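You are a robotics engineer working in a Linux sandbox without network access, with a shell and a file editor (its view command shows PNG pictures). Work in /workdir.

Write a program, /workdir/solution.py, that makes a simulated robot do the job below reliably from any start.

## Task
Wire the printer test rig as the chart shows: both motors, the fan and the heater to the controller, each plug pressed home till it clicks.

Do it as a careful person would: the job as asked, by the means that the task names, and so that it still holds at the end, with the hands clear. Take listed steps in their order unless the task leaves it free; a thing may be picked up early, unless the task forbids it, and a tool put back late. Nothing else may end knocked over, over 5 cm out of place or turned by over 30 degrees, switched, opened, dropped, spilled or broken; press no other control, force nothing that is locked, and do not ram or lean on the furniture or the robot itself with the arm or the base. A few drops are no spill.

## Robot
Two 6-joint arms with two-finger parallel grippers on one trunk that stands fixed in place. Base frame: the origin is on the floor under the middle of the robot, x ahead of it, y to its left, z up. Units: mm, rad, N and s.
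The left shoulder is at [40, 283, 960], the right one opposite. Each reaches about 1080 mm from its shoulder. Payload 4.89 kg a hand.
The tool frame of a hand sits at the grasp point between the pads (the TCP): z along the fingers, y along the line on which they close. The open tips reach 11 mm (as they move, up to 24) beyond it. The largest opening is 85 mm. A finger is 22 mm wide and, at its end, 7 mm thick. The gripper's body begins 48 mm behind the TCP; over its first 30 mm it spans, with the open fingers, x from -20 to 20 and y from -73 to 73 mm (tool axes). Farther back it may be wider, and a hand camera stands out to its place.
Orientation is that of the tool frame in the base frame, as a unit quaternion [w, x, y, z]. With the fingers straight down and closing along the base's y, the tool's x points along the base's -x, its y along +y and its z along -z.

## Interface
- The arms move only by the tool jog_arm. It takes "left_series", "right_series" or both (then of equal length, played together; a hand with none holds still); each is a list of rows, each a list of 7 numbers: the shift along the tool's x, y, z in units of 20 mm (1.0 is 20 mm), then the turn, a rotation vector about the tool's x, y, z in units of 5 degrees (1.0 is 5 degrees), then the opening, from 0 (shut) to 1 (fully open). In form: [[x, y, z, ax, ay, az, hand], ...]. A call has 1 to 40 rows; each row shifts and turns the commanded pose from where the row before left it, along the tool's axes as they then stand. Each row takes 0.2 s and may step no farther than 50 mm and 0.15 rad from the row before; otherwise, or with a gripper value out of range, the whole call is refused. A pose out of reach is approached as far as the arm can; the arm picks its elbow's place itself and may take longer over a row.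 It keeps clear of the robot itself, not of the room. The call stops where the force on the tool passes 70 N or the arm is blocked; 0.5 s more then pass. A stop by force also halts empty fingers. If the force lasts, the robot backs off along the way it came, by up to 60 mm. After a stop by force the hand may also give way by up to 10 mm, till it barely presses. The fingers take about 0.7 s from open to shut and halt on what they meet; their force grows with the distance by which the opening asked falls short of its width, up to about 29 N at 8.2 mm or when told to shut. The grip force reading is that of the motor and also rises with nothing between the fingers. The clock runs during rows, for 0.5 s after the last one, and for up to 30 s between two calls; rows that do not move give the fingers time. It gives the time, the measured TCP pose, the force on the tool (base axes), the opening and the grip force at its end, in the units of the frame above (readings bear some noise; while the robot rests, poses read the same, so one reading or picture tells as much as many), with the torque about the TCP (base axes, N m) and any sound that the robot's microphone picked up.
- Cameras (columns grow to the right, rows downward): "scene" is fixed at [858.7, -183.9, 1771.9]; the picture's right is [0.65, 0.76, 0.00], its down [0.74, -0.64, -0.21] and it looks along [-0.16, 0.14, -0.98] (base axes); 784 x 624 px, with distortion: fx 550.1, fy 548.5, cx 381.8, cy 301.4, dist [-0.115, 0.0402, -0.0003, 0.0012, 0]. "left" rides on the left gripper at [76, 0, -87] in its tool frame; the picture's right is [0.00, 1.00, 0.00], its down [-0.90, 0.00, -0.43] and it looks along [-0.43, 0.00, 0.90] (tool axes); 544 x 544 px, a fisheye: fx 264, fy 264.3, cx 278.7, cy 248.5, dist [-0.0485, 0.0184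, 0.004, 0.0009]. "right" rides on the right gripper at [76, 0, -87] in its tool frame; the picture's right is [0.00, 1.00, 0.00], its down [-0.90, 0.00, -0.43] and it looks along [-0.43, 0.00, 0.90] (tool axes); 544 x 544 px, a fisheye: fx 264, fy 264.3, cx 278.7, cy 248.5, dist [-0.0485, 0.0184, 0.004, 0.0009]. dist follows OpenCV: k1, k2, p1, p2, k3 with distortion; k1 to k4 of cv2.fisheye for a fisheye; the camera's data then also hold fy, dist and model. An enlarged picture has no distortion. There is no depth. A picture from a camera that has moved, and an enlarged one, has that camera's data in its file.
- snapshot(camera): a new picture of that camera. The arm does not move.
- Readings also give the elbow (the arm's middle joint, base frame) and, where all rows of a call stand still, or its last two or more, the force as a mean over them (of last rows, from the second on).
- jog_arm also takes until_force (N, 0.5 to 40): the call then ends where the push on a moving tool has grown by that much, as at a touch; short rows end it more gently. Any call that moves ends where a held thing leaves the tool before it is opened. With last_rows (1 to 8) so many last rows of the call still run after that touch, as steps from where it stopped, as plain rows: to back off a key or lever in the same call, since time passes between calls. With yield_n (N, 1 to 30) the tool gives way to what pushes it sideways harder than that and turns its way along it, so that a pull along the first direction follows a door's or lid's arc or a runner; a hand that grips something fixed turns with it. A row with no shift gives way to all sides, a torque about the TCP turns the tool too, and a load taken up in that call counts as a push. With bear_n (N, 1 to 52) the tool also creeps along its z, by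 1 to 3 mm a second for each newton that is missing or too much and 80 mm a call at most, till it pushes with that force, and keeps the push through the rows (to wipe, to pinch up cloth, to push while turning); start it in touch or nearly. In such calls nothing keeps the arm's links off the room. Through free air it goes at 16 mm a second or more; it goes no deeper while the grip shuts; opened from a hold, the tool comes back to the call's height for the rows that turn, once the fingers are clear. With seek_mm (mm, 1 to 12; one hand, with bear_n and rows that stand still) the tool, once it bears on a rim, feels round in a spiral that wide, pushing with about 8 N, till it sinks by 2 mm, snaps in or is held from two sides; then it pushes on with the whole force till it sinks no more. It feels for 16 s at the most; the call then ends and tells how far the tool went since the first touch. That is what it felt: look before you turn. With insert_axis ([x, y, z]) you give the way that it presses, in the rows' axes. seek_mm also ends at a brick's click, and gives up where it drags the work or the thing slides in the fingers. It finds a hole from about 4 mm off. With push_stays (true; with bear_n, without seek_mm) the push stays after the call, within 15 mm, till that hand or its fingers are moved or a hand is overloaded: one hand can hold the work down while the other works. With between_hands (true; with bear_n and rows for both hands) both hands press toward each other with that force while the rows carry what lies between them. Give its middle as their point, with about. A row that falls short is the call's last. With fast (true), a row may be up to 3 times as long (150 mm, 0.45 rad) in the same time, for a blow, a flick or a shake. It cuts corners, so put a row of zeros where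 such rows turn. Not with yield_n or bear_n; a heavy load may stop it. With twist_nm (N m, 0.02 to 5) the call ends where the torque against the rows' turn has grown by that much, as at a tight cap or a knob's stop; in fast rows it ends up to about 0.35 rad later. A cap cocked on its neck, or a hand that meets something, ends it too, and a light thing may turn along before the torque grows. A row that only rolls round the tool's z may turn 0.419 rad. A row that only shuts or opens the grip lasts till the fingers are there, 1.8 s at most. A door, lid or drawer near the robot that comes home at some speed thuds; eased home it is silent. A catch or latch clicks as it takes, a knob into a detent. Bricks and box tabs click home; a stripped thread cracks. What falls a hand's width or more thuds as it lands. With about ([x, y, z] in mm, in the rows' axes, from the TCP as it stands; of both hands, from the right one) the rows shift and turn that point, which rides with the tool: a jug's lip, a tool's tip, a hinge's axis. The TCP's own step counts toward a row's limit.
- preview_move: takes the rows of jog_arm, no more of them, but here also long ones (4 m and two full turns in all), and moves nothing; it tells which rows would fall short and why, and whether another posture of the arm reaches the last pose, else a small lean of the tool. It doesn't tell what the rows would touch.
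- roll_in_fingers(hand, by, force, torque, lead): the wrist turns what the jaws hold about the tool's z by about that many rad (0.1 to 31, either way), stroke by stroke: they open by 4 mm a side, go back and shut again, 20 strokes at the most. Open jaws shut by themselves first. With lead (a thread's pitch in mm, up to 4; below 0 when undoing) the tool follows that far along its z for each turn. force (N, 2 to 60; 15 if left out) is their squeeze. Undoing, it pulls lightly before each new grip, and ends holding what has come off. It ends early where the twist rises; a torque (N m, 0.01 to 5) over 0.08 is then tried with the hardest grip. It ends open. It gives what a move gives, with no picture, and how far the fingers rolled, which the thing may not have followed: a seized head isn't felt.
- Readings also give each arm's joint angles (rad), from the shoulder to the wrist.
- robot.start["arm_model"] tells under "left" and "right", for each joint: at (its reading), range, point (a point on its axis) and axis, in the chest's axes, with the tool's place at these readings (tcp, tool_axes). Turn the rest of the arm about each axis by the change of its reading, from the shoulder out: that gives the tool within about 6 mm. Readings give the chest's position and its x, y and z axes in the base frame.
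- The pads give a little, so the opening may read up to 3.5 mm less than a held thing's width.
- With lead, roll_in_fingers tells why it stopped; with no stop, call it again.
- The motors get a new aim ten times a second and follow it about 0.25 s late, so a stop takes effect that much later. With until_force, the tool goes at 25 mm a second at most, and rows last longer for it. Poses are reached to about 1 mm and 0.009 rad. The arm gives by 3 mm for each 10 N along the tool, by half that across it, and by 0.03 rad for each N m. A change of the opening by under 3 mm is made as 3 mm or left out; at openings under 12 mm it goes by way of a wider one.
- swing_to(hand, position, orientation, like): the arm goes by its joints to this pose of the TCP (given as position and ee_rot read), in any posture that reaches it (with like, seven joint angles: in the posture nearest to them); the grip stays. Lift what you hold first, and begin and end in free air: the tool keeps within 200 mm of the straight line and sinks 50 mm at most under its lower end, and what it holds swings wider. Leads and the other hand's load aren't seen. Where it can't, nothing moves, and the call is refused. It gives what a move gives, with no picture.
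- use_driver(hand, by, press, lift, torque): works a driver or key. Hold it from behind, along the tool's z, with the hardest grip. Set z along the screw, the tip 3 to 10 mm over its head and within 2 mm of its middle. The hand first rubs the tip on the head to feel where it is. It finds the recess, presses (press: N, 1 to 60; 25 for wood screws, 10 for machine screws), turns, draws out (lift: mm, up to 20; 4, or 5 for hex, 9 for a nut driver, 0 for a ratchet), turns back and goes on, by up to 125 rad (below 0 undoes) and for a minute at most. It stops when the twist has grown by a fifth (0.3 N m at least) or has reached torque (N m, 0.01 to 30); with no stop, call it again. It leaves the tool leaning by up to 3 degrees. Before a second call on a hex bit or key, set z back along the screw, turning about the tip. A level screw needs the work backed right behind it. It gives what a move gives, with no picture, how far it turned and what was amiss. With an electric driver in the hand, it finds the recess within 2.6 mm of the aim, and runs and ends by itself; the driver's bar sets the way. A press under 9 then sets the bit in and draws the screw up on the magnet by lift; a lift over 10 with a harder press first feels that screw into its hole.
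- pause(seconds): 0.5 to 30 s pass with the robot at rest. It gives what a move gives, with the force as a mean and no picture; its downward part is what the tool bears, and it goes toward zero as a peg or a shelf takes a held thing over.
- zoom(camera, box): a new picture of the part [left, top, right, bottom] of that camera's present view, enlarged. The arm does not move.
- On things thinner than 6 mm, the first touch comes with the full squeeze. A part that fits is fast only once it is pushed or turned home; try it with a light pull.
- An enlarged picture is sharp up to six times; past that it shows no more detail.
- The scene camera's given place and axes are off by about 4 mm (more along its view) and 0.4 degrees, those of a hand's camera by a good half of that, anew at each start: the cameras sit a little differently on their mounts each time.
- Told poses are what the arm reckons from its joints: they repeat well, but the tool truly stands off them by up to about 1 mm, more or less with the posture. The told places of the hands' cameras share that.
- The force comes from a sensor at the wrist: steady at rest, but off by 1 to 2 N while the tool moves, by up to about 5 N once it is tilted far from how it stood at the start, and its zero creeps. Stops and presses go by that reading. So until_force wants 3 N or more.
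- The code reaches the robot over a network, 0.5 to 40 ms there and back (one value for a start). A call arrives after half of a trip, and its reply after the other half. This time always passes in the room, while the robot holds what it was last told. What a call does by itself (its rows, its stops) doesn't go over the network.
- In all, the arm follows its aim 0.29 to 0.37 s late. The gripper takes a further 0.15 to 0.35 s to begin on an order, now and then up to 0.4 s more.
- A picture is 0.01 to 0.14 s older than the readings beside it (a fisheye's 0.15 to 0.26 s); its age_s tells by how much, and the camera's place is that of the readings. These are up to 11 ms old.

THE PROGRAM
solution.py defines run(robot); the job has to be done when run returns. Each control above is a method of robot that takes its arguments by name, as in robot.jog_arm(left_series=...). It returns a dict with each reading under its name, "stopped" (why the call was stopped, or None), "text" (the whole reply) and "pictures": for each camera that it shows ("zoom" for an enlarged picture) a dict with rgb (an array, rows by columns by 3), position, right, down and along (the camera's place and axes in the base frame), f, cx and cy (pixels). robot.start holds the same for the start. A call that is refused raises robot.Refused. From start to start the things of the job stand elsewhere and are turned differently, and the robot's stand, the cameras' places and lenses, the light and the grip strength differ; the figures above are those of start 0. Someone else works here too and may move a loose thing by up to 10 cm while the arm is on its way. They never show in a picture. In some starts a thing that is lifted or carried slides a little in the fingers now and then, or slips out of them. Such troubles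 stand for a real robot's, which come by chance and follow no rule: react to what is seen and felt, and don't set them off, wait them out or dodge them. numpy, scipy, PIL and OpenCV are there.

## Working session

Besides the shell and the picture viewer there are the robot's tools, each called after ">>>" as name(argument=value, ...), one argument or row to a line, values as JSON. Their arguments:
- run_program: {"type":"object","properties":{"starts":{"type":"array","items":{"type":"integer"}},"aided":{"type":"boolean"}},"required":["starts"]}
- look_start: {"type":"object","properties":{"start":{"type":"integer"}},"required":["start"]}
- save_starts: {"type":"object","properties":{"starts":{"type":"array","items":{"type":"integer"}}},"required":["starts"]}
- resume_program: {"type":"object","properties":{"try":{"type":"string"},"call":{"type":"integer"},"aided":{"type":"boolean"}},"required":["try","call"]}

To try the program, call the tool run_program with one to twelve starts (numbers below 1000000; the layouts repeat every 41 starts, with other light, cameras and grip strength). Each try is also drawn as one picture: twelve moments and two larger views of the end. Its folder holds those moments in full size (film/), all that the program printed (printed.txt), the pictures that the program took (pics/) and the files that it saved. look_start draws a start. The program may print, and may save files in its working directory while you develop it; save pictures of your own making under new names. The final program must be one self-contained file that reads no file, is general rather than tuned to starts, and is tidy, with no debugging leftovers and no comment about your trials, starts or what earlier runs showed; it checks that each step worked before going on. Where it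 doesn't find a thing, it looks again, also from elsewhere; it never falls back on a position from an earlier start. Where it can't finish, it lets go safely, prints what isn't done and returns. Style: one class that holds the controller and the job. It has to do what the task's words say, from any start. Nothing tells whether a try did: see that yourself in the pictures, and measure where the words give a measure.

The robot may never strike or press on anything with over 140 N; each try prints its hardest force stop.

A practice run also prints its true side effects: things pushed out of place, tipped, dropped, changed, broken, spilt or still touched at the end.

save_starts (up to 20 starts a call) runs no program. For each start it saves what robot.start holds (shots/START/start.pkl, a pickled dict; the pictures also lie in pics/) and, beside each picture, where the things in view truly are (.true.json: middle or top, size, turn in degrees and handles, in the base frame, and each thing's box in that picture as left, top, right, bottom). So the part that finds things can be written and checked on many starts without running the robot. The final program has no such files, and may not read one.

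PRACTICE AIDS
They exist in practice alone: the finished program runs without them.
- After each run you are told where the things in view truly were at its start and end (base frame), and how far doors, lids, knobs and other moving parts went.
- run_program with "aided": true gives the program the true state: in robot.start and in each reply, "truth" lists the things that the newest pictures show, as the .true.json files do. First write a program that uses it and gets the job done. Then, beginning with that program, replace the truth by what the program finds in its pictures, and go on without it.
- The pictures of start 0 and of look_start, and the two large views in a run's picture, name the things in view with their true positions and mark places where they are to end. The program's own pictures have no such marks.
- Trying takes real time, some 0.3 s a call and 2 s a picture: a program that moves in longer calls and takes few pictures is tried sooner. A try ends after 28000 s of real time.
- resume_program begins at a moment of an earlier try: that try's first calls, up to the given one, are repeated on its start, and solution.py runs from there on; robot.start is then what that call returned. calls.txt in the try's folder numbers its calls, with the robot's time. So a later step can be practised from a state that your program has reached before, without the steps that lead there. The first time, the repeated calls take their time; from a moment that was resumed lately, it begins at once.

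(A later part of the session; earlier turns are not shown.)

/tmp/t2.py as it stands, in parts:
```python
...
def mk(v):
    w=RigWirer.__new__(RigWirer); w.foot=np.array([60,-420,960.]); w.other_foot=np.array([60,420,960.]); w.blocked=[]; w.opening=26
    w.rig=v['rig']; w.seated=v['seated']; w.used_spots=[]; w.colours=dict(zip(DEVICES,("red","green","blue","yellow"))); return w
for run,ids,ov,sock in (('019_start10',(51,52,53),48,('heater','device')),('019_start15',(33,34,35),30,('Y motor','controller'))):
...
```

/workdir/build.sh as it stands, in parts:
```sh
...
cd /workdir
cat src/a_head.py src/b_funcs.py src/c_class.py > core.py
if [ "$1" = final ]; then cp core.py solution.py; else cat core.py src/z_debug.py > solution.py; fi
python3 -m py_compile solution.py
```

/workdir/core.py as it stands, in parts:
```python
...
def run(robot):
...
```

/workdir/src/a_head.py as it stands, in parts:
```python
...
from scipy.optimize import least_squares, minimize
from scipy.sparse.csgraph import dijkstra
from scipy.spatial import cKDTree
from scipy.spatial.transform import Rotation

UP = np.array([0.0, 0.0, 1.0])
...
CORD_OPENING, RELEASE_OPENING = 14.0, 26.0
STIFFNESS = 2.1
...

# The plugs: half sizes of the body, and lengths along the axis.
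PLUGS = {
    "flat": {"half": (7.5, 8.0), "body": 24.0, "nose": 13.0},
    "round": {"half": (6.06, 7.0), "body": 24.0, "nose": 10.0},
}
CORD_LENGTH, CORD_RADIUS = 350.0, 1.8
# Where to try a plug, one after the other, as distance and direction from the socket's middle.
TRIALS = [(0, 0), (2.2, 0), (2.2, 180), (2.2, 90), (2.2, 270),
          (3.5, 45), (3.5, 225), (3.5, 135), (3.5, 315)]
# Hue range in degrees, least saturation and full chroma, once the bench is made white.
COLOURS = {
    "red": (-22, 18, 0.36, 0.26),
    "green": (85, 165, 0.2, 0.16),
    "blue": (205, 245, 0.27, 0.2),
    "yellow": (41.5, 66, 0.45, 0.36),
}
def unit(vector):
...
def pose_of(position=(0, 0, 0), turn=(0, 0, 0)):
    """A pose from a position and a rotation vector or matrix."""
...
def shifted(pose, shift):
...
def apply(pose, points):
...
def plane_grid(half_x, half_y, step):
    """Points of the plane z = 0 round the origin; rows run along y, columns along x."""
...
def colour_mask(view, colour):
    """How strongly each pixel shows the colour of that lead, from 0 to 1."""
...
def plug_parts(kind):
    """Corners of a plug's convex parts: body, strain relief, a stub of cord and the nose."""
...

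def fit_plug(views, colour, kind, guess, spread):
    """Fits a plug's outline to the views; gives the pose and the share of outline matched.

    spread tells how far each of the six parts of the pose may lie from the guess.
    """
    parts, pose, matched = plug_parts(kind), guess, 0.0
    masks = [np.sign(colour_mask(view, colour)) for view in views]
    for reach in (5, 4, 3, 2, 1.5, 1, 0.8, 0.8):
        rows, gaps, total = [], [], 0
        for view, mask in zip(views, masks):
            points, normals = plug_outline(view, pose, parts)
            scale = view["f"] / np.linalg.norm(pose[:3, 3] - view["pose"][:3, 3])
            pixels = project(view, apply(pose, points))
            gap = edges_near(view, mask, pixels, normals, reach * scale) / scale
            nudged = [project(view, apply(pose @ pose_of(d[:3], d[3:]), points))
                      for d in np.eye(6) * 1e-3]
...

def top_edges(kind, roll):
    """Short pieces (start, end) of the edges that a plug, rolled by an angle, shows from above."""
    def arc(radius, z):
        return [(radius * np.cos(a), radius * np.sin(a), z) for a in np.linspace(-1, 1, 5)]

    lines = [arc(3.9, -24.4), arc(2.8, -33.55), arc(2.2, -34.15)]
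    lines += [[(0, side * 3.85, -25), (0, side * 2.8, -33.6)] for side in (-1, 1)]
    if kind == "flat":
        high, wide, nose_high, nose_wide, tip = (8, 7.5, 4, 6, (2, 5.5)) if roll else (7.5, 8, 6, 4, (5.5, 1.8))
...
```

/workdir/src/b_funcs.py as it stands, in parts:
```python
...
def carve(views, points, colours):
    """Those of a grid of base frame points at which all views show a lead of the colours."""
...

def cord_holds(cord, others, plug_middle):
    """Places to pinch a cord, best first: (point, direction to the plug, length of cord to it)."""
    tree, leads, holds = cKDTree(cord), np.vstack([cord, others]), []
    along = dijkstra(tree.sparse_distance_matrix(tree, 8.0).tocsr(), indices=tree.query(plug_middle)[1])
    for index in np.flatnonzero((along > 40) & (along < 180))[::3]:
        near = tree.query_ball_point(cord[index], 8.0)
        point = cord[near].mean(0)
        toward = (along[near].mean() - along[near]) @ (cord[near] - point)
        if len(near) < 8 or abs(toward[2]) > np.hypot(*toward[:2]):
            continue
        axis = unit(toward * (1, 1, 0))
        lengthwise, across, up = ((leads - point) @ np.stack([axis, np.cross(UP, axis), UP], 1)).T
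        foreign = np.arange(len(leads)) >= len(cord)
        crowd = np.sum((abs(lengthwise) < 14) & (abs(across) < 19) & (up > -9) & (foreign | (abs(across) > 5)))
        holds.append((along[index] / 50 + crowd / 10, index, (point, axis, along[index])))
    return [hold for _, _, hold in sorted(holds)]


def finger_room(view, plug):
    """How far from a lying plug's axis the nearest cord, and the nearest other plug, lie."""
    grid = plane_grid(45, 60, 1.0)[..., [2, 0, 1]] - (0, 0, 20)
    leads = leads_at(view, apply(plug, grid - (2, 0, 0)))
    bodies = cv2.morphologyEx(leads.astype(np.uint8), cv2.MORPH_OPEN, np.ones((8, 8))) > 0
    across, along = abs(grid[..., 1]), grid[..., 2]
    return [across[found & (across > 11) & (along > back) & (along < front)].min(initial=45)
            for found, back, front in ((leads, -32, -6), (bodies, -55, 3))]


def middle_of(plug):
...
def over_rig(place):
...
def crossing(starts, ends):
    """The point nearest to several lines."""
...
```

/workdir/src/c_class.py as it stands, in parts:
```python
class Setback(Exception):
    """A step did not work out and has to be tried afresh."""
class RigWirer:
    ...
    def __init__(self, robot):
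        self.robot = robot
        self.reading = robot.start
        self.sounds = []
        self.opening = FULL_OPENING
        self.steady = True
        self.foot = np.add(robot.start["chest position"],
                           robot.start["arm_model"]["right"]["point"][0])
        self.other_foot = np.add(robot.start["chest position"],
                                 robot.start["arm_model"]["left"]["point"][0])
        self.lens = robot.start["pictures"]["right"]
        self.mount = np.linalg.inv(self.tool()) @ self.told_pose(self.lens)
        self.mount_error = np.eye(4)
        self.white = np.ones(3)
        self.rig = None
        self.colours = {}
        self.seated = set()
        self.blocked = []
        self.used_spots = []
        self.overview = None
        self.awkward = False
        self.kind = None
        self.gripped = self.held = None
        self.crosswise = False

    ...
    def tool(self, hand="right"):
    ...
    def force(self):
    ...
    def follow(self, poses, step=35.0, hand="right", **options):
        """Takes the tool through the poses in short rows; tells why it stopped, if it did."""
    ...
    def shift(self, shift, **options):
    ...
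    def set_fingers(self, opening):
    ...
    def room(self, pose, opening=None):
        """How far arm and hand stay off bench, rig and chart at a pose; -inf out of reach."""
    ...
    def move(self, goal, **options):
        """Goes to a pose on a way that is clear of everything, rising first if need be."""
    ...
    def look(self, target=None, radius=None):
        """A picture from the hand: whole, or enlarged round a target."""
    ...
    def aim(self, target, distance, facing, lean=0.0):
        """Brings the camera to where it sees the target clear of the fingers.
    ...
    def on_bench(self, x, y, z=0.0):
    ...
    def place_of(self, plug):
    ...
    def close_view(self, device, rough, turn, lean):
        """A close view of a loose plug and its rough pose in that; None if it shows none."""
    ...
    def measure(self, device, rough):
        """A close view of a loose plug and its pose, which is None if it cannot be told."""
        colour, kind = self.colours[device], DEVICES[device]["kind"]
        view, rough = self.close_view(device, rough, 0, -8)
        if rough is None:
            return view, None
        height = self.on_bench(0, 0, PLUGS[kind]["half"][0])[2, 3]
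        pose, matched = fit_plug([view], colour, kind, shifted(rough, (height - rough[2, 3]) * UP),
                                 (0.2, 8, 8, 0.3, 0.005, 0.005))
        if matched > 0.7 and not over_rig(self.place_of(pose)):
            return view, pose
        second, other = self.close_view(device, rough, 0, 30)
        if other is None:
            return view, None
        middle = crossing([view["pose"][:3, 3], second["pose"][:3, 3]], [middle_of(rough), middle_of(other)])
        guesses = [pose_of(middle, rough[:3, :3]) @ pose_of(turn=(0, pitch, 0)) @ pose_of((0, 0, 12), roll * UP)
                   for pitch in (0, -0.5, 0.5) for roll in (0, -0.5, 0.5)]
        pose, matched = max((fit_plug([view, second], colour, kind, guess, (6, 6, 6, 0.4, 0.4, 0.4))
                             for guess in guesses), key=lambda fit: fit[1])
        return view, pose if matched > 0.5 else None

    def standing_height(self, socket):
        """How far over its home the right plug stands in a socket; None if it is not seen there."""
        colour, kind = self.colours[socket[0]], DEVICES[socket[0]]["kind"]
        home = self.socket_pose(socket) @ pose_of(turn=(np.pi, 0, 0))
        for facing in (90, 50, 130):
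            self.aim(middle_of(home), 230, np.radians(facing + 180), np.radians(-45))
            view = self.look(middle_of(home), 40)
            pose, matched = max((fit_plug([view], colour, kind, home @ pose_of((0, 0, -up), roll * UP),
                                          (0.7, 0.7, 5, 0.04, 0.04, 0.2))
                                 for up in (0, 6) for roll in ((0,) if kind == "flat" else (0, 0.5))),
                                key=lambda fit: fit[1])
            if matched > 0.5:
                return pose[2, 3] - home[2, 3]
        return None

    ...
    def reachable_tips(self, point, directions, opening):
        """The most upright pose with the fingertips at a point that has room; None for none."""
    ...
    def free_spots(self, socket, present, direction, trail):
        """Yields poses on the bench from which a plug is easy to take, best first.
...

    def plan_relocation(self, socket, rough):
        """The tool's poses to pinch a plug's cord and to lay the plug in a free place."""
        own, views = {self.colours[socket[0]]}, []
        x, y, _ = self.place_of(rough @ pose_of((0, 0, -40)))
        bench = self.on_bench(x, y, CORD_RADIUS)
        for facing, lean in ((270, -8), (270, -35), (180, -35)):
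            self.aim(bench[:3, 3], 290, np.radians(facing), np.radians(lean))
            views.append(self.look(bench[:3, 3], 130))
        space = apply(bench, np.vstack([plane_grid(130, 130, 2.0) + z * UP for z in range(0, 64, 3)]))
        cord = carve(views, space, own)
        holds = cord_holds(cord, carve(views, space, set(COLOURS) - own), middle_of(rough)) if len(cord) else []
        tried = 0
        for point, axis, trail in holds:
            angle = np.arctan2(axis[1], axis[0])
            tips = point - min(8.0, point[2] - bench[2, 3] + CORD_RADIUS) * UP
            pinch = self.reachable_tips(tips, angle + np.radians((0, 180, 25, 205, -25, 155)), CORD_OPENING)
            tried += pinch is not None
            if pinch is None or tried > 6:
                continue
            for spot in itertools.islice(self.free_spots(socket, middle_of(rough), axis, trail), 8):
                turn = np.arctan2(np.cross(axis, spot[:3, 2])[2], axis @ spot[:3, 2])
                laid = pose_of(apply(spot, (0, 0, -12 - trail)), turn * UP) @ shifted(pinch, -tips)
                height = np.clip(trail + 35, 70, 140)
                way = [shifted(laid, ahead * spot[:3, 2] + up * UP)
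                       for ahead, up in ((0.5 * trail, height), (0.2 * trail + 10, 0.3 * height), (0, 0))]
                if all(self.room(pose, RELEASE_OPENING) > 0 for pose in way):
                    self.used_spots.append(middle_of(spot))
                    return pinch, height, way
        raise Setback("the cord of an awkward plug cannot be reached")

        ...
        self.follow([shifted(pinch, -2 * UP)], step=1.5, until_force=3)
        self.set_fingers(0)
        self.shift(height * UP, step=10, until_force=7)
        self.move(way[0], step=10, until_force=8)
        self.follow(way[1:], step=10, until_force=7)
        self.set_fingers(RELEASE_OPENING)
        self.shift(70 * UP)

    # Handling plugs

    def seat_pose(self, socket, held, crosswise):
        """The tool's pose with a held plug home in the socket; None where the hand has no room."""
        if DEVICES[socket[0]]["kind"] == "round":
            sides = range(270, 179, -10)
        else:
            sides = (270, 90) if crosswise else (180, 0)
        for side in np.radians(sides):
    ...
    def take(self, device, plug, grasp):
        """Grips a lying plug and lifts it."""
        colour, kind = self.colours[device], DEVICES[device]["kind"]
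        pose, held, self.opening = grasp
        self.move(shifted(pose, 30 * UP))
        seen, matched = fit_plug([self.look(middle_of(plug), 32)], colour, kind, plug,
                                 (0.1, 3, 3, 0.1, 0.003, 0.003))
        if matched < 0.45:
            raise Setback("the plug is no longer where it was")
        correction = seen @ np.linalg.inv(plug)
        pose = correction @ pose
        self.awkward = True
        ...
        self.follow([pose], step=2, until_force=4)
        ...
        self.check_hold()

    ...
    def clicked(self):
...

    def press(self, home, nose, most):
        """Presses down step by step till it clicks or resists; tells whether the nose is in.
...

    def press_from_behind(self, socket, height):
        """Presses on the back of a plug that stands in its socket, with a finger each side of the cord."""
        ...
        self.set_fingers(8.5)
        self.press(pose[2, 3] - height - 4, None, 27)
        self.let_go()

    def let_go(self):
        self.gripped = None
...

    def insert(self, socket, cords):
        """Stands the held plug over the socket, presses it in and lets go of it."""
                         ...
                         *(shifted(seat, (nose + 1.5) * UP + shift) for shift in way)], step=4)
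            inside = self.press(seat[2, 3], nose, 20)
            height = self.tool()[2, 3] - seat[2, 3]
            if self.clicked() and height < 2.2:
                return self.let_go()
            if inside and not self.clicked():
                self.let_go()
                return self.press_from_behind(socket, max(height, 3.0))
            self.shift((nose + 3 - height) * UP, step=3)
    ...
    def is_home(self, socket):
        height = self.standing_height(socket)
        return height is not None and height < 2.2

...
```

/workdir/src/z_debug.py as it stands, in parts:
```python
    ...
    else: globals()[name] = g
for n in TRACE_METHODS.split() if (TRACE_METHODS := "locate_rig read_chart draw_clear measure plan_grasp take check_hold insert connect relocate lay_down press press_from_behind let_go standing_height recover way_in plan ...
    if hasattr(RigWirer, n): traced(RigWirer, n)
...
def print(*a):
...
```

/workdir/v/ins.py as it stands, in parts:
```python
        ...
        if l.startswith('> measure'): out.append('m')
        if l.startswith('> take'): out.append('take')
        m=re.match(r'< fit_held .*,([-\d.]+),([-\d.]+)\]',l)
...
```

>>> resume_program(
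  try="019_start1",
  call=97,
  aided=true,
)

```text
start 1: the program ran to its end; ended at 161 s after 13 calls; force stops 0; side effects: none; picture: runs/026_start1/film.png
truly, at the start (base frame, mm): red lead middle [461.0, -211.0, 743.0]; red plug middle [371.0, -269.0, 747.0], turned 26.0 degrees; red plug middle [347.0, -232.0, 747.0], turned 73.0 degrees; green lead middle [576.0, -178.0, 743.0]; green plug middle [469.0, -142.0, 747.0], turned -39.0 degrees; green plug middle [492.0, -104.0, 747.0], turned -20.0 degrees; blue lead middle [850.0, -268.0, 742.0]; blue plug middle [961.0, -273.0, 746.0], turned 147.0 degrees; blue plug middle [955.0, -230.0, 746.0], turned -166.0 degrees; yellow lead middle [836.0, -108.0, 742.0]; yellow plug middle [933.0, -163.0, 746.0], turned 178.0 degrees; yellow plug middle [947.0, -121.0, 746.0], turned 156.0 degrees; wiring chart middle [709.0, 233.0, 873.0], turned 2.0 degrees
truly, at the end (base frame, mm): red lead middle [461.0, -211.0, 743.0]; red plug middle [371.0, -269.0, 747.0], turned 26.0 degrees; red plug middle [347.0, -232.0, 747.0], turned 73.0 degrees; green lead middle [604.0, -18.0, 892.0]; green plug middle [660.0, -18.0, 790.0], turned 1.0 degrees; green plug middle [530.0, -18.0, 790.0], turned 0.0 degrees; blue lead middle [850.0, -268.0, 742.0]; blue plug middle [961.0, -273.0, 746.0], turned 147.0 degrees; blue plug middle [955.0, -230.0, 746.0], turned -166.0 degrees; yellow lead middle [836.0, -108.0, 742.0]; yellow plug middle [933.0, -163.0, 746.0], turned 178.0 degrees; yellow plug middle [947.0, -121.0, 746.0], turned 156.0 degrees
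back [615.1 -17.6 847. ] [ 58.3  -0.1 -81.3] F [ 1.2  0.2 -1.1] w 25.9 [] 
side [615.3 -47.6 847. ] [ 58.3  -0.1 -81.3] F [ 1.2  0.5 -0.7] w 25.9 [] 
side [615.1 -78.1 846.9] [ 58.3  -0.1 -81.3] F [ 0.8  0.6 -0.8] w 25.9 [] 
side [ 615.2 -107.8  846.9] [ 58.3  -0.1 -81.3] F [ 0.8  0.7 -0.3] w 25.9 [] 
side [ 614.7 -137.9  846.5] [ 58.3  -0.1 -81.3] F [ 1.   0.5 -0.7] w 25.9 [] 
side [ 615.4 -167.9  846.6] [ 58.3  -0.1 -81.3] F [ 1.2  0.8 -0.8] w 25.9 [] 
side [ 615.3 -198.1  846.9] [ 58.3  -0.1 -81.3] F [ 1.2  0.5 -0.8] w 25.9 [] 
side [ 615.2 -227.6  846.9] [ 58.3  -0.1 -81.3] F [ 1.4  0.7 -1. ] w 25.9 [] 
up [ 615.5 -227.8  966.9] [ 58.3  -0.1 -81.3] F [ 1.1 -0.5 -1.3] w 25.9 []
```

```bash
cd /workdir && python3 - <<'E'
s=open('src/a_head.py').read()
old=s[s.index('def fit_plug(views'):s.index('    for reach in (5, 4, 3, 2, 1.5, 1, 0.8, 0.8):')]
new='''def fit_plug(views, colour, kind, guesses, spread):
    """Fits a plug's outline to the views; gives the best pose and the share of outline matched.

    spread tells how far each of the six parts of the pose may lie from a guess. The plug is
    also tried rolled onto its next face or edge, which the pose given does not tell.
    """
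    masks = [np.sign(colour_mask(view, colour)) for view in views]
    rolled = pose_of(turn=np.radians(90 if kind == "flat" else 30) * UP)
    shapes = plug_parts(kind), [apply(rolled, part) for part in plug_parts(kind)]
    return max((fit_outline(views, masks, parts, guess, spread)
                for guess in guesses for parts in shapes), key=lambda fit: fit[1])


def fit_outline(views, masks, parts, guess, spread):
    pose, matched = guess, 0.0
'''
s=s.replace(old,new)
# move the driver after the worker
a=s.index('def fit_plug(views'); b=s.index('def fit_outline('); c=s.index('def top_edges(')
s=s[:a]+s[b:c]+s[a:b]+s[c:]
s=s.replace('''TRIALS = [(0, 0), (2.2, 0), (2.2, 180), (2.2, 90), (2.2, 270),
          (3.5, 45), (3.5, 225), (3.5, 135), (3.5, 315)]''','''TRIALS = [(0, 0), (0, 0), (1.8, 0), (1.8, 180), (2, 90), (2, 270),
          (3.2, 45), (3.2, 225), (3.2, 135), (3.2, 315)]''')
s=s.replace("from scipy.sparse.csgraph import dijkstra\n","from scipy.sparse.csgraph import dijkstra, minimum_spanning_tree\n")
s=s.replace("from scipy.spatial import cKDTree\n","from scipy.spatial.distance import cdist\n")
s=s.replace('''CORD_LENGTH, CORD_RADIUS = 350.0, 1.8
''','''CORD_LENGTH, CORD_RADIUS = 350.0, 1.8
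# A plug this near to home stands in its socket by itself; one this near is home.
INSIDE, HOME = 8.2, 2.2
''')
open('src/a_head.py','w').write(s)

s=open('src/b_funcs.py').read()
old=s[s.index('def cord_holds('):s.index('def finger_room(')]
new='''def cord_holds(cord, others, plug_middle):
    """Places to pinch a cord, best first: (point, direction to the plug, length of cord to it).

    Pieces of the cord between which it is hidden are joined by their shortest links.
    """
    cord = cord[::1 + len(cord) // 1500]
    distances, leads, holds = cdist(cord, cord), np.vstack([cord, others]), []
    links = np.maximum(distances * (distances < 8), minimum_spanning_tree(distances).toarray())
    first = np.linalg.norm(cord - plug_middle, axis=1)
    along = first.min() + dijkstra(links, directed=False, indices=first.argmin())
    for index in np.flatnonzero((along > 40) & (along < 230))[::3]:
        near = distances[index] < 9
        point = cord[near].mean(0)
        toward = (along[near].mean() - along[near]) @ (cord[near] - point)
        if near.sum() < 8 or abs(toward[2]) >= np.hypot(*toward[:2]):
            continue
        axis = unit(toward * (1, 1, 0))
        lengthwise, across, up = ((leads - point) @ np.stack([axis, np.cross(UP, axis), UP], 1)).T
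        foreign = np.arange(len(leads)) >= len(cord)
        crowd = np.sum((abs(lengthwise) < 14) & (abs(across) < 19) & (up > -9) & (foreign | (abs(across) > 5)))
        holds.append((along[index] / 50 + crowd / 7, index, (point, axis, along[index])))
    return [hold for _, _, hold in sorted(holds)]


'''
s=s.replace(old,new)
open('src/b_funcs.py','w').write(s)

s=open('src/c_class.py').read()
old=s[s.index('        height = self.on_bench(0, 0, PLUGS[kind]["half"][0])[2, 3]'):s.index('    def standing_height(')]
new='''        height = self.on_bench(0, 0, PLUGS[kind]["lying"])[2, 3]
        pose, matched = fit_plug([view], colour, kind, [shifted(rough, (height - rough[2, 3]) * UP)],
                                 (0.2, 8, 8, 0.3, 0.005, 0.005))
        if matched > 0.75 and not over_rig(self.place_of(pose)):
            return view, pose
        axis = rough[:3, 2]
        toward_front = 60 if np.cross(UP, axis) @ self.rig[:3, 1] > 0 else -60
        second, other = self.close_view(device, rough, toward_front, 25)
        if other is None:
            return view, None
        middle = crossing([view["pose"][:3, 3], second["pose"][:3, 3]], [middle_of(rough), middle_of(other)])
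        guesses = [pose_of(middle, rough[:3, :3]) @ pose_of(turn=(0, pitch, 0)) @ pose_of((0, 0, 12), roll * UP)
                   for pitch in (0, -0.5, 0.5) for roll in (-0.25, 0.25)]
        pose, matched = fit_plug([view, second], colour, kind, guesses, (6, 6, 6, 0.4, 0.4, 0.4))
        return view, pose if matched > 0.55 else None

'''
s=s.replace(old,new)
old=s[s.index('            pose, matched = max((fit_plug([view], colour, kind, home'):s.index('            if matched > 0.5:\n                return pose[2, 3] - home')]
new='''            pose, matched = fit_plug([view], colour, kind, [home, shifted(home, 6 * UP)],
                                     (0.7, 0.7, 5, 0.04, 0.04, 0.2))
'''
s=s.replace(old,new)
s=s.replace("colour, kind, plug,\n                                 (0.1, 3, 3","colour, kind, [plug],\n                                 (0.1, 3, 3")

old=s[s.index('    def plan_relocation('):s.index('    # Handling plugs')]
new='''    def find_holds(self, device, rough):
        """Looks at a loose plug's cord from three sides; gives the places to pinch it."""
        own, views = {self.colours[device]}, []
        x, y, _ = self.place_of(rough @ pose_of((0, 0, -50)))
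        bench = self.on_bench(x, min(y, -20), CORD_RADIUS)
        for facing, lean in ((270, -8), (270, -35), (180, -35)):
            self.aim(bench[:3, 3], 310, np.radians(facing), np.radians(lean))
            views.append(self.look(bench[:3, 3], 160))
        space = apply(bench, np.vstack([plane_grid(160, 160, 2.5) + z * UP for z in range(0, 64, 3)]))
        cord, anchor = carve(views, space, own), self.anchor(device)
        if anchor is not None:
            cord = cord[np.linalg.norm(cord - anchor + 17 * UP, axis=1) > 24]
        others = carve(views, space, set(COLOURS) - own)
        return cord_holds(cord, others, middle_of(rough)) if len(cord) else []

    def plan_relocation(self, socket, rough):
        """The tool's poses to pinch a plug's cord, to lift the plug and to lay it in a free place."""
        bench, tried = self.on_bench(0, 0)[2, 3], list(self.used_holds)
        for point, axis, trail in self.find_holds(socket[0], rough):
            if any(np.linalg.norm(point - other) < 12 for other in tried):
                continue
            angle = np.arctan2(axis[1], axis[0])
            tips = point - min(8.0, point[2] - bench) * UP
            pinch = self.reachable_tips(tips, angle + np.radians((0, 180, 25, 205, -25, 155)), CORD_OPENING)
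            if pinch is None:
                continue
            tried.append(point)
            height, ahead = np.clip(trail + 35, 70, 170), max(0.5 * trail, trail - 55)
            lifted = shifted(pinch, 0.6 * (middle_of(rough) - tips) * (1, 1, 0) + height * UP)
            for spot in itertools.islice(self.free_spots(socket, middle_of(rough), axis, trail), 8):
                turn = np.arctan2(np.cross(axis, spot[:3, 2])[2], axis @ spot[:3, 2])
                laid = pose_of(apply(spot, (0, 0, -12 - trail)), turn * UP) @ shifted(pinch, -tips)
                way = [shifted(laid, forward * spot[:3, 2] + up * UP)
                       for forward, up in ((ahead, height), (0.2 * trail + 10, 0.3 * height), (0, 0))]
                if all(self.room(pose, RELEASE_OPENING) > 0 for pose in way):
                    self.used_spots.append(middle_of(spot))
                    self.used_holds.append(point)
                    return pinch, lifted if self.room(lifted) > 0 else shifted(pinch, height * UP), way
        self.used_holds = []
        raise Setback("the cord of an awkward plug cannot be reached")

    def relocate(self, socket, rough):
        """Takes a plug that lies awkwardly by its cord and lays it down in a free place."""
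        pinch, lifted, way = self.plan_relocation(socket, rough)
        self.opening = CORD_OPENING
        self.move(shifted(pinch, 50 * UP))
        self.follow([shifted(pinch, 6 * UP)], step=15)
        self.follow([shifted(pinch, -2 * UP)], step=1.5, until_force=3)
        self.set_fingers(0)
        self.follow([shifted(pinch, 50 * UP), lifted], step=10, until_force=6)
        self.move(way[0], step=10, until_force=7)
        self.follow(way[1:], step=10, until_force=6)
        self.set_fingers(RELEASE_OPENING)
        self.shift(70 * UP)

'''
s=s.replace(old,new)
s=s.replace("        self.used_spots = []\n","        self.used_spots, self.used_holds = [], []\n")

old=s[s.index('    def press(self'):s.index('    def press_from_behind(')]
new='''    def twist_in(self):
        """Turns the held plug to and fro about its axis under the push; tells whether it sank."""
        height = self.tool()[2, 3]
        for angle in np.radians((3, 3, -9, -3, 6)):
            plug = self.tool() @ self.held
            self.follow([plug @ pose_of(turn=angle * UP) @ np.linalg.inv(self.held)])
            if self.tool()[2, 3] < height - 1.2:
                return True
        return False

    def press(self, home, most, inside=False):
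        """Presses down step by step till it clicks or resists; tells whether the nose is in.

        home is the tool's height with the plug home. The hand gives way to sideways pushes.
        """
        rest, load, touch, self.sounds = self.force(), np.zeros(3), None, []
        for depth in (4, *[2] * 5, *[2.5] * 8):
            self.shift(0.12 * load * (1, 1, 0) - depth * UP, step=1.5)
            load, height = self.force() - rest, self.tool()[2, 3] - home
            if touch is None and load[2] > 2.5:
                touch = height
            inside = inside or (touch is not None and touch - height > 1.6 and height < INSIDE)
            if self.clicked() or height < -2 or load[2] > most:
                break
            if not inside and load[2] > 10 and not (self.kind == "flat" and self.twist_in()):
                break
        self.shift((self.force() - rest) * (0.1, 0.1, 1 / STIFFNESS), step=3)
        return inside

'''
s=s.replace(old,new)
s=s.replace('''        self.press(pose[2, 3] - height - 4, None, 27)
        self.let_go()
''','''        self.press(pose[2, 3] - height - 4, 27, inside=True)
        self.let_go(socket)
''')
old=s[s.index('    def let_go(self'):s.index('    def insert(self')]
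new='''    def let_go(self, socket):
        """Opens the fingers and takes the hand off the rig without hooking a cord.

        A lead with both ends in stands in an arch, from under which the hand leaves sideways.
        Where a cord pulls on the hand, it goes back and tries another way.
        """
        self.gripped = None
        self.set_fingers(RELEASE_OPENING)
        low = self.tool() @ pose_of((0, 0, -45))
        self.follow([low], step=15)
        for aside in (0 if self.anchor(socket[0]) is None else -170, 110, -170, 0):
            out = shifted(low, aside * self.rig[:3, 1])
            way = [out, shifted(out, 130 * UP)]
            if all(self.room(pose) > 0 for pose in way):
                if not self.follow(way, step=10, until_force=4):
                    return
                self.follow([out, low] if self.tool()[2, 3] > low[2, 3] + 10 else [low], step=15)
        self.shift(130 * UP, step=10)

'''
s=s.replace(old,new)
s=s.replace('''            inside = self.press(seat[2, 3], nose, 20)
            height = self.tool()[2, 3] - seat[2, 3]
            if self.clicked() and height < 2.2:
                return self.let_go()
            if inside and not self.clicked():
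                self.let_go()
''','''            inside = self.press(seat[2, 3], 20)
            height = self.tool()[2, 3] - seat[2, 3]
            if self.clicked() and height < HOME:
                return self.let_go(socket)
            if inside and not self.clicked():
                self.let_go(socket)
''')
s=s.replace("return height is not None and height < 2.2","return height is not None and height < HOME")
open('src/c_class.py','w').write(s)

s=open('src/a_head.py').read()
s=s.replace('''# The plugs: half sizes of the body, and lengths along the axis.
PLUGS = {
    "flat": {"half": (7.5, 8.0), "body": 24.0, "nose": 13.0},
    "round": {"half": (6.06, 7.0), "body": 24.0, "nose": 10.0},''','''# The plugs: half sizes of the body, the axis's height when lying, and lengths along the axis.
PLUGS = {
    "flat": {"half": (7.5, 8.0), "lying": 7.7, "body": 24.0, "nose": 13.0},
    "round": {"half": (6.06, 7.0), "lying": 6.1, "body": 24.0, "nose": 10.0},''')
open('src/a_head.py','w').write(s)
s=open('src/z_debug.py').read()
s=s.replace('plan_relocation cords_on fetch"','plan_relocation cords_on fetch twist_in"')
open('src/z_debug.py','w').write(s)
s=open('v/ins.py').read()
s=s.replace("        if l.startswith('> take')","        if l.startswith('< twist_in'): out.append('tw'+l[11])\n        if 'until_force\\': 4} stopped' in l and ctx=='let_go': out.append('HOOK')\n        if l.startswith('> '): ctx=l.split()[1]\n        if l.startswith('> take')")
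open('v/ins.py','w').write(s)
E
./build.sh; sed -i 's/w.used_spots=\[\];/w.used_spots=[]; w.used_holds=[];/' /tmp/t2.py /tmp/t.py; sed -i 's/print(fmt(rough),.\\n .,fmt(p),h,/print(fmt(rough),"\\n ",fmt(p),fmt(h),/' /tmp/t2.py /tmp/t.py; python3 /tmp/t2.py | cut -c1-330 | head -40; python3 /tmp/t.py | cut -c1-330
```

```text
cord 1343 holds 292 [(array([959., 127., 745.]), 91), (array([956., 126., 745.]), 91), (array([957., 126., 745.]), 92)]
  reach [956.5 125.7 741. ]
  spots 8 91.03380825793228
P[1024.2  166.1  748. ]z[ 99 -13   0]x[  0   0 100] 
  P[949.7 116.7 764.8]z[ 46  61 -64]x[38 52 77] P[949.7 116.7 890.8]z[ 46  61 -64]x[38 52 77] ['P[909.1 -19.5 897.8]z[ 76  -7 -64]x[64 -6 77]', 'P[894.1 -10.8 809.6]z[ 76  -7 -64]x[64 -6 77]', 'P[869.6   3.3 771.8]z[ 76  -7 -64]x[64 -6 77]'] [array([959.7, -43.2, 748. ])] 0.9482231140136719
cord 496 holds 42 [(array([511., 116., 761.]), 53), (array([515., 114., 758.]), 60), (array([510., 116., 761.]), 49)]
  reach [504.5  35.7 765.3]
  spots 8 143.05078350149645
P[474.5 118.2 748. ]z[-100   -4    0]x[  0   0 100] 
  P[504.5  35.7 789.3]z[   0    0 -100]x[19 98  0] P[493.7  85.5 959.3]z[   0    0 -100]x[19 98  0] ['P[615.4 -38.3 942. ]z[   0    0 -100]x[100   0   0]', 'P[566.  -38.3 823. ]z[   0    0 -100]x[100   0   0]', 'P[527.4 -38.2 772. ]z[   0    0 -100]x[100   0   0]'] [array([670.4, -38.3, 748. ])] 0.8705782890319824
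P[ 487.2 -114.1  747.8]z[-89 -46   0]x[  0   0 100] 
  P[532.6 -90.4 765.6]z[   0    0 -100]x[-93 -37   0] P[ 511.8 -101.3  840.9]z[   0    0 -100]x[-93 -37   0] ['P[ 447.3 -127.7  847.1]z[   0    0 -100]x[-87 -50   0]', 'P[ 449.1 -126.7  794.4]z[   0    0 -100]x[-87 -50   0]', 'P[ 464.7 -117.7  771.8]z[   0    0 -100]x[-87 -50   0]'] [array([ 429.8, -137.8,  747.8])] 0.3470873832
P[721.5 -72.8 747.1]z[  9 100   0]x[  0   0 100] 
  P[ 724.4 -127.6  792.9]z[   0    0 -100]x[-92 -40   0] P[ 722.1 -101.9  907.2]z[   0    0 -100]x[-92 -40   0] ['P[ 689.7 -108.9  885.4]z[   0    0 -100]x[-50 -87   0]', 'P[696.6 -97.  805.4]z[   0    0 -100]x[-50 -87   0]', 'P[709.5 -74.6 771.1]z[   0    0 -100]x[-50 -87   0]'] [array([ 669.9, -143.2,  747.1])] 0.2765011787414
P[530.5  -1.5 747.3]z[-97 -26   0]x[  0   0 100] 
  P[580.2  14.7 764.3]z[   0    0 -100]x[-93 -36   0] P[557.3   6.9 840.1]z[   0    0 -100]x[-93 -36   0] ['P[408.2 -63.  847.1]z[   0    0 -100]x[-87 -50   0]', 'P[410.1 -61.9 794.1]z[   0    0 -100]x[-87 -50   0]', 'P[425.8 -52.8 771.3]z[   0    0 -100]x[-87 -50   0]'] [array([390.5, -73.2, 747.3])] 0.291459321975708
```

>>> run_program(
  starts=[5,15,10,1,2,6],
  aided=true,
)

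```text
start 5: the program ran to its end; ended at 520 s after 338 calls; force stops 0; side effects: none; picture: runs/027_start5/film.png
truly, at the start (base frame, mm): red lead middle [427.0, -252.0, 743.0]; red plug middle [316.0, -229.0, 747.0], turned -23.0 degrees; red plug middle [333.0, -189.0, 747.0], turned -14.0 degrees; green lead middle [375.0, -96.0, 743.0]; green plug middle [262.0, -96.0, 747.0], turned -18.0 degrees; green plug middle [271.0, -53.0, 747.0], turned -1.0 degrees; blue lead middle [719.0, -212.0, 742.0]; blue plug middle [823.0, -251.0, 746.0], turned 128.0 degrees; blue plug middle [831.0, -208.0, 746.0], turned 175.0 degrees; yellow lead middle [809.0, -101.0, 742.0]; yellow plug middle [908.0, -148.0, 746.0], turned -176.0 degrees; yellow plug middle [921.0, -106.0, 746.0], turned 154.0 degrees; wiring chart middle [632.0, 242.0, 873.0], turned -2.0 degrees
truly, at the end (base frame, mm): red lead middle [493.0, 14.0, 873.0]; red plug middle [570.0, -18.0, 791.0], turned 0.0 degrees; red plug middle [395.0, -18.0, 791.0], turned 0.0 degrees; green lead middle [573.0, 34.0, 826.0]; green plug middle [610.0, -18.0, 790.0], turned 0.0 degrees; green plug middle [480.0, -18.0, 790.0], turned 0.0 degrees; blue lead middle [708.0, 46.0, 836.0]; blue plug middle [650.0, -18.0, 792.0], turned -120.0 degrees; blue plug middle [780.0, -18.0, 792.0], turned -90.0 degrees; yellow lead middle [760.0, -15.0, 804.0]; yellow plug middle [690.0, -18.0, 792.0], turned -149.0 degrees; yellow plug middle [865.0, -18.0, 792.0], turned -90.0 degrees; wiring chart middle [632.0, 242.0, 873.0], turned -2.0 degrees
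solution.py:71: RuntimeWarning: invalid value encountered in divide
  return np.asarray(vector, float) / np.linalg.norm(vector)

start 15: the program ran to its end; ended at 620 s after 381 calls; force stops 0; side effects: none; picture: runs/027_start15/film.png
truly, at the start (base frame, mm): red lead middle [359.0, -1.0, 743.0]; red plug middle [249.0, -27.0, 747.0], turned 5.0 degrees; red plug middle [248.0, 17.0, 747.0], turned 9.0 degrees; green lead middle [343.0, 32.0, 746.0]; green plug middle [272.0, 62.0, 747.0], turned 128.0 degrees; green plug middle [264.0, 105.0, 747.0], turned 101.0 degrees; blue lead middle [787.0, -201.0, 742.0]; blue plug middle [896.0, -179.0, 746.0], turned -86.0 degrees; blue plug middle [879.0, -138.0, 746.0], turned -99.0 degrees; yellow lead middle [846.0, -58.0, 742.0]; yellow plug middle [956.0, -72.0, 746.0], turned -160.0 degrees; yellow plug middle [953.0, -28.0, 746.0], turned 179.0 degrees; wiring chart middle [678.0, 341.0, 873.0], turned -3.0 degrees
truly, at the end (base frame, mm): red lead middle [500.0, 73.0, 807.0]; red plug middle [570.0, 82.0, 790.0], turned -180.0 degrees; red plug middle [395.0, 82.0, 790.0], turned 0.0 degrees; green lead middle [566.0, 48.0, 794.0]; green plug middle [610.0, 82.0, 790.0], turned 0.0 degrees; green plug middle [480.0, 82.0, 791.0], turned -1.0 degrees; blue lead middle [745.0, 55.0, 800.0]; blue plug middle [650.0, 82.0, 792.0], turned -177.0 degrees; blue plug middle [780.0, 82.0, 792.0], turned -90.0 degrees; yellow lead middle [775.0, 140.0, 836.0]; yellow plug middle [690.0, 82.0, 792.0], turned -150.0 degrees; yellow plug middle [865.0, 82.0, 792.0], turned -90.0 degrees; wiring chart middle [678.0, 341.0, 873.0], turned -3.0 degrees

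start 10: the program ran to its end; ended at 715 s after 425 calls; force stops 0; side effects: none; picture: runs/027_start10/film.png
truly, at the start (base frame, mm): red lead middle [478.0, -34.0, 743.0]; red plug middle [369.0, -63.0, 747.0], turned 3.0 degrees; red plug middle [366.0, -19.0, 747.0], turned 12.0 degrees; green lead middle [591.0, 97.0, 743.0]; green plug middle [503.0, 33.0, 747.0], turned 28.0 degrees; green plug middle [479.0, 70.0, 747.0], turned 68.0 degrees; blue lead middle [843.0, 2.0, 742.0]; blue plug middle [943.0, -47.0, 746.0], turned 124.0 degrees; blue plug middle [954.0, -4.0, 746.0], turned 171.0 degrees; yellow lead middle [923.0, 110.0, 743.0]; yellow plug middle [1007.0, 126.0, 746.0], turned -13.0 degrees; yellow plug middle [1014.0, 169.0, 746.0], turned -102.0 degrees; wiring chart middle [773.0, 440.0, 873.0], turned -6.0 degrees
truly, at the end (base frame, mm): red lead middle [555.0, 210.0, 821.0]; red plug middle [620.0, 182.0, 790.0], turned 1.0 degrees; red plug middle [445.0, 182.0, 790.0], turned 0.0 degrees; green lead middle [614.0, 213.0, 878.0]; green plug middle [660.0, 182.0, 790.0], turned -1.0 degrees; green plug middle [530.0, 182.0, 790.0], turned 1.0 degrees; blue lead middle [759.0, 240.0, 818.0]; blue plug middle [700.0, 182.0, 792.0], turned -150.0 degrees; blue plug middle [830.0, 181.0, 792.0], turned -89.0 degrees; yellow lead middle [825.0, 153.0, 793.0]; yellow plug middle [740.0, 181.0, 792.0], turned 126.0 degrees; yellow plug middle [915.0, 182.0, 792.0], turned 48.0 degrees; wiring chart middle [773.0, 440.0, 873.0], turned -6.0 degrees

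start 1: the program ran to its end; ended at 567 s after 351 calls; force stops 0; side effects: none; picture: runs/027_start1/film.png
truly, at the start (base frame, mm): red lead middle [461.0, -211.0, 743.0]; red plug middle [371.0, -269.0, 747.0], turned 26.0 degrees; red plug middle [347.0, -232.0, 747.0], turned 73.0 degrees; green lead middle [576.0, -178.0, 743.0]; green plug middle [469.0, -142.0, 747.0], turned -39.0 degrees; green plug middle [492.0, -104.0, 747.0], turned -20.0 degrees; blue lead middle [850.0, -268.0, 742.0]; blue plug middle [961.0, -273.0, 746.0], turned 147.0 degrees; blue plug middle [955.0, -230.0, 746.0], turned -166.0 degrees; yellow lead middle [836.0, -108.0, 742.0]; yellow plug middle [933.0, -163.0, 746.0], turned 178.0 degrees; yellow plug middle [947.0, -121.0, 746.0], turned 156.0 degrees; wiring chart middle [709.0, 233.0, 873.0], turned 2.0 degrees
truly, at the end (base frame, mm): red lead middle [562.0, 9.0, 851.0]; red plug middle [620.0, -18.0, 791.0], turned 0.0 degrees; red plug middle [445.0, -18.0, 790.0], turned 0.0 degrees; green lead middle [603.0, 34.0, 867.0]; green plug middle [660.0, -18.0, 790.0], turned 0.0 degrees; green plug middle [530.0, -18.0, 791.0], turned 0.0 degrees; blue lead middle [774.0, -53.0, 797.0]; blue plug middle [700.0, -18.0, 792.0], turned -122.0 degrees; blue plug middle [830.0, -18.0, 792.0], turned -95.0 degrees; yellow lead middle [835.0, 35.0, 817.0]; yellow plug middle [740.0, -18.0, 792.0], turned -151.0 degrees; yellow plug middle [915.0, -18.0, 792.0], turned -87.0 degrees; wiring chart middle [709.0, 233.0, 873.0], turned 2.0 degrees

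start 2: the program ran to its end; ended at 542 s after 341 calls; force stops 0; side effects: none; picture: runs/027_start2/film.png
truly, at the start (base frame, mm): red lead middle [366.0, -177.0, 743.0]; red plug middle [261.0, -136.0, 747.0], turned -32.0 degrees; red plug middle [285.0, -99.0, 747.0], turned -24.0 degrees; green lead middle [502.0, 1.0, 743.0]; green plug middle [405.0, -52.0, 747.0], turned 19.0 degrees; green plug middle [387.0, -12.0, 747.0], turned 46.0 degrees; blue lead middle [880.0, -94.0, 742.0]; blue plug middle [971.0, -157.0, 746.0], turned 147.0 degrees; blue plug middle [989.0, -119.0, 746.0], turned -44.0 degrees; yellow lead middle [885.0, -47.0, 744.0]; yellow plug middle [998.0, -32.0, 746.0], turned 22.0 degrees; yellow plug middle [978.0, 9.0, 746.0], turned 142.0 degrees; wiring chart middle [613.0, 334.0, 873.0], turned -1.0 degrees
truly, at the end (base frame, mm): red lead middle [506.0, 109.0, 820.0]; red plug middle [570.0, 82.0, 790.0], turned 0.0 degrees; red plug middle [395.0, 82.0, 791.0], turned 0.0 degrees; green lead middle [567.0, 128.0, 862.0]; green plug middle [610.0, 82.0, 790.0], turned 0.0 degrees; green plug middle [480.0, 82.0, 791.0], turned 0.0 degrees; blue lead middle [707.0, 139.0, 816.0]; blue plug middle [650.0, 82.0, 792.0], turned -150.0 degrees; blue plug middle [780.0, 81.0, 792.0], turned -90.0 degrees; yellow lead middle [761.0, 81.0, 804.0]; yellow plug middle [690.0, 82.0, 792.0], turned -150.0 degrees; yellow plug middle [866.0, 81.0, 793.0], turned -84.0 degrees; wiring chart middle [613.0, 334.0, 873.0], turned -1.0 degrees

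start 6: the program ran to its end; ended at 734 s after 439 calls; force stops 0; side effects: none; picture: runs/027_start6/film.png
truly, at the start (base frame, mm): red lead middle [583.0, -127.0, 743.0]; red plug middle [484.0, -180.0, 747.0], turned 16.0 degrees; red plug middle [471.0, -138.0, 747.0], turned 25.0 degrees; green lead middle [455.0, 21.0, 743.0]; green plug middle [364.0, -3.0, 747.0], turned 13.0 degrees; green plug middle [342.0, 35.0, 747.0], turned 70.0 degrees; blue lead middle [810.0, -175.0, 742.0]; blue plug middle [920.0, -194.0, 746.0], turned 139.0 degrees; blue plug middle [919.0, -150.0, 746.0], turned -174.0 degrees; yellow lead middle [791.0, -97.0, 742.0]; yellow plug middle [895.0, -58.0, 746.0], turned -132.0 degrees; yellow plug middle [872.0, -21.0, 746.0], turned -154.0 degrees; wiring chart middle [717.0, 328.0, 873.0], turned 1.0 degrees
truly, at the end (base frame, mm): red lead middle [575.0, 81.0, 815.0]; red plug middle [620.0, 82.0, 790.0], turned 0.0 degrees; red plug middle [445.0, 82.0, 791.0], turned 0.0 degrees; green lead middle [637.0, 68.0, 812.0]; green plug middle [660.0, 82.0, 791.0], turned -1.0 degrees; green plug middle [530.0, 82.0, 791.0], turned 1.0 degrees; blue lead middle [758.0, 140.0, 822.0]; blue plug middle [700.0, 81.0, 792.0], turned -149.0 degrees; blue plug middle [830.0, 81.0, 792.0], turned -87.0 degrees; yellow lead middle [838.0, 80.0, 807.0]; yellow plug middle [740.0, 82.0, 793.0], turned 172.0 degrees; yellow plug middle [915.0, 82.0, 792.0], turned -102.0 degrees; wiring chart middle [717.0, 328.0, 873.0], turned 1.0 degrees
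```

```bash
cd /workdir && cp -r src /tmp/src_027 && cat > v/odd.py <<'E'
import sys,subprocess,re
out=subprocess.run(['python3','/workdir/v/ins.py',*sys.argv[1:]],capture_output=True,text=True).stdout
for l in out.split('\n'):
    sh=re.findall(r' sh(\S+)',l) if 'real' in l else []
    l2=re.sub(r'( sh\S+)+ real.*','',l)
    if not re.fullmatch(r'\S+ #\d+ (cover\S+ )?m take h\S+ h\S+ \* in',l2): print(l2[:260])
    if sh: print('   final',' '.join(sh[-8:]))
E
python3 v/odd.py runs/027_*
```

```text
== runs/027_start1
fan,dev #174 m take !'no clear way for the arm')
   final -0.0 -0.0 -0.1 -0.0 0.63 0.28 0.27 0.50
== runs/027_start10
heater,dev #248 m m RELOCATE#260 !'the plug lay awkwardly and was moved')
heater,dev #281 m take h058:.48 h059:.58 in PRESS_FROM_BEHIND#321 * in
heater,con #335 m RELOCATE#344 !'the plug lay awkwardly and was moved')
   final -0.4 -0.1 -0.4 -0.3 -0.0 0.10 -0.2 0.27
== runs/027_start15
Y,dev #29 m take h015:.66 h016:.71 in PRESS_FROM_BEHIND#65 * in
Y,con #78 m RELOCATE#87 !'the plug lay awkwardly and was moved')
   final -0.4 -0.6 -0.5 -0.8 -0.0 0.09 -0.3 -0.1
== runs/027_start2
   final -0.5 -0.1 -0.4 -0.3 0.20 0.11 0.07 -0.0
== runs/027_start5
   final -0.0 0.05 -0.1 -0.2 0.75 0.56 0.64 0.79
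== runs/027_start6
Y,con #65 m take !"something is in the fingers' way")
Y,con #81 RELOCATE#87 !'the plug lay awkwardly and was moved')
Y,con #107 m take h030:.62 h031:.61 !'the hand has no room at the socket') LAY_DOWN#131
heater,con #350 m RELOCATE#359 !'the plug lay awkwardly and was moved')
   final -0.3 0.16 0.06 0.13 0.75 0.45 0.82 0.90
```

```bash
cd /workdir && grep -B6 "no clear way" runs/027_start1/log.txt | head -8 | cut -c1-220; echo; grep -B12 "^! take.*something" runs/027_start6/log.txt | cut -c1-200 | grep -v "pic\|fit_plug"; echo;  grep -B14 "^! insert.*no room" runs/027_start6/log.txt | cut -c1-160 | grep -v "pic\|way_in"
```

```text
    pic v037_measure
< fit_plug [P[ 966.2 -227.2  746.4]z[99 16  0]x[  0   0 100],0.98]
< measure [{..},P[ 966.2 -227.2  746.4]z[99 16  0]x[  0   0 100]]
< finger_room [38.00,39.00]
< plan_grasp [P[ 936.4 -233.2  764.6]z[ 80  18 -57]x[56 13 82],P[ 2.6  0.  35.4]z[57  0 82]x[ 82   0 -57],23.80]
> take fan P[ 966.2 -227.2  746.4]z[99 16  0]x[  0   0 100] [P[ 936.4 -233.2  764.6]z[ 80  18 -57]x[56 13 82],P[ 2.6  0.  35.4]z[57  0 82]x[ 82   0 -57],23.80] #183
! take Setback('no clear way for the arm')
! fetch Setback('no clear way for the arm')

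< measure [{..},P[384.6  -9.4 748.3]z[-96 -29   0]x[  0   0 100]]
< finger_room [45.00,45.00]
< plan_grasp [P[414.5  -3.5 765. ]z[-82 -10 -57]x[-56 -13  82],P[ 3.7  0.  34.6]z[57  0 82]x[ 82   0 -57],28.60]
> take Y motor P[384.6  -9.4 748.3]z[-96 -29   0]x[  0   0 100] [P[414.5  -3.5 765. ]z[-82 -10 -57]x[-56 -13  82],P[ 3.7  0.  34.6]z[57  0 82]x[ 82   0 -57],28.60] #74
    75 t113.3 P[415.   -3.6 795. ]z[-81 -10 -57]x[-56 -14  82] F [-2.2  2.1  0. ] w 28.9 0.0 
      truth in tool green plug [-27.4  -1.8  43.6] 75.0 90 [395.0, -6.0, 747.0]
    78 t116.1 P[414.7  -3.4 770.8]z[-82 -10 -57]x[-56 -13  82] F [-2.8  2.2  0. ] w 28.9 0.0 {'until_force': 6}
    79 t117.3 P[414.8  -3.8 768.5]z[-82 -10 -57]x[-56 -13  82] F [-3.2  1.1  0. ] w 28.9 0.1 {'until_force': 4} stopped in row 3 (right hand): the force on the tool changed by as much as was asked; th
! take Setback("something is in the fingers' way")

> check_hold #123
      truth in tool green plug [-2.9 -0.1 26.3] 13.0 90 [395.0, -101.0, 817.0]
< fit_held [P[ 386.5 -107.1  817.6]z[-79 -62   0]x[  0   0 100],0.00,0.62]
> insert [Y motor,controller] #125
    126 t194.4 P[643.1  -8.  880.1]z[ 58   0 -82]x[-82   0 -58] F [ 1.1 -0.4  1.4] w 16.0 31.9 
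    127 t196.3 P[643.1  81.3 880.7]z[ 57   1 -82]x[-82   1 -57] F [ 1.1 -1.3  1. ] w 16.0 31.7 
    128 t197.8 P[643.3  81.1 832.6]z[ 58   0 -82]x[-82   1 -58] F [ 1.5 -0.9  2.1] w 16.0 32.2 
> check_hold #128
      truth in tool green plug [-2.  -0.2 26.1] 0.0 6 [660.0, 81.0, 812.0]
< fit_held [P[659.5  81.8 801.4]z[-11   1 -99]x[-99   1  11],0.00,0.61]
! insert Setback('the hand has no room at the socket')
```

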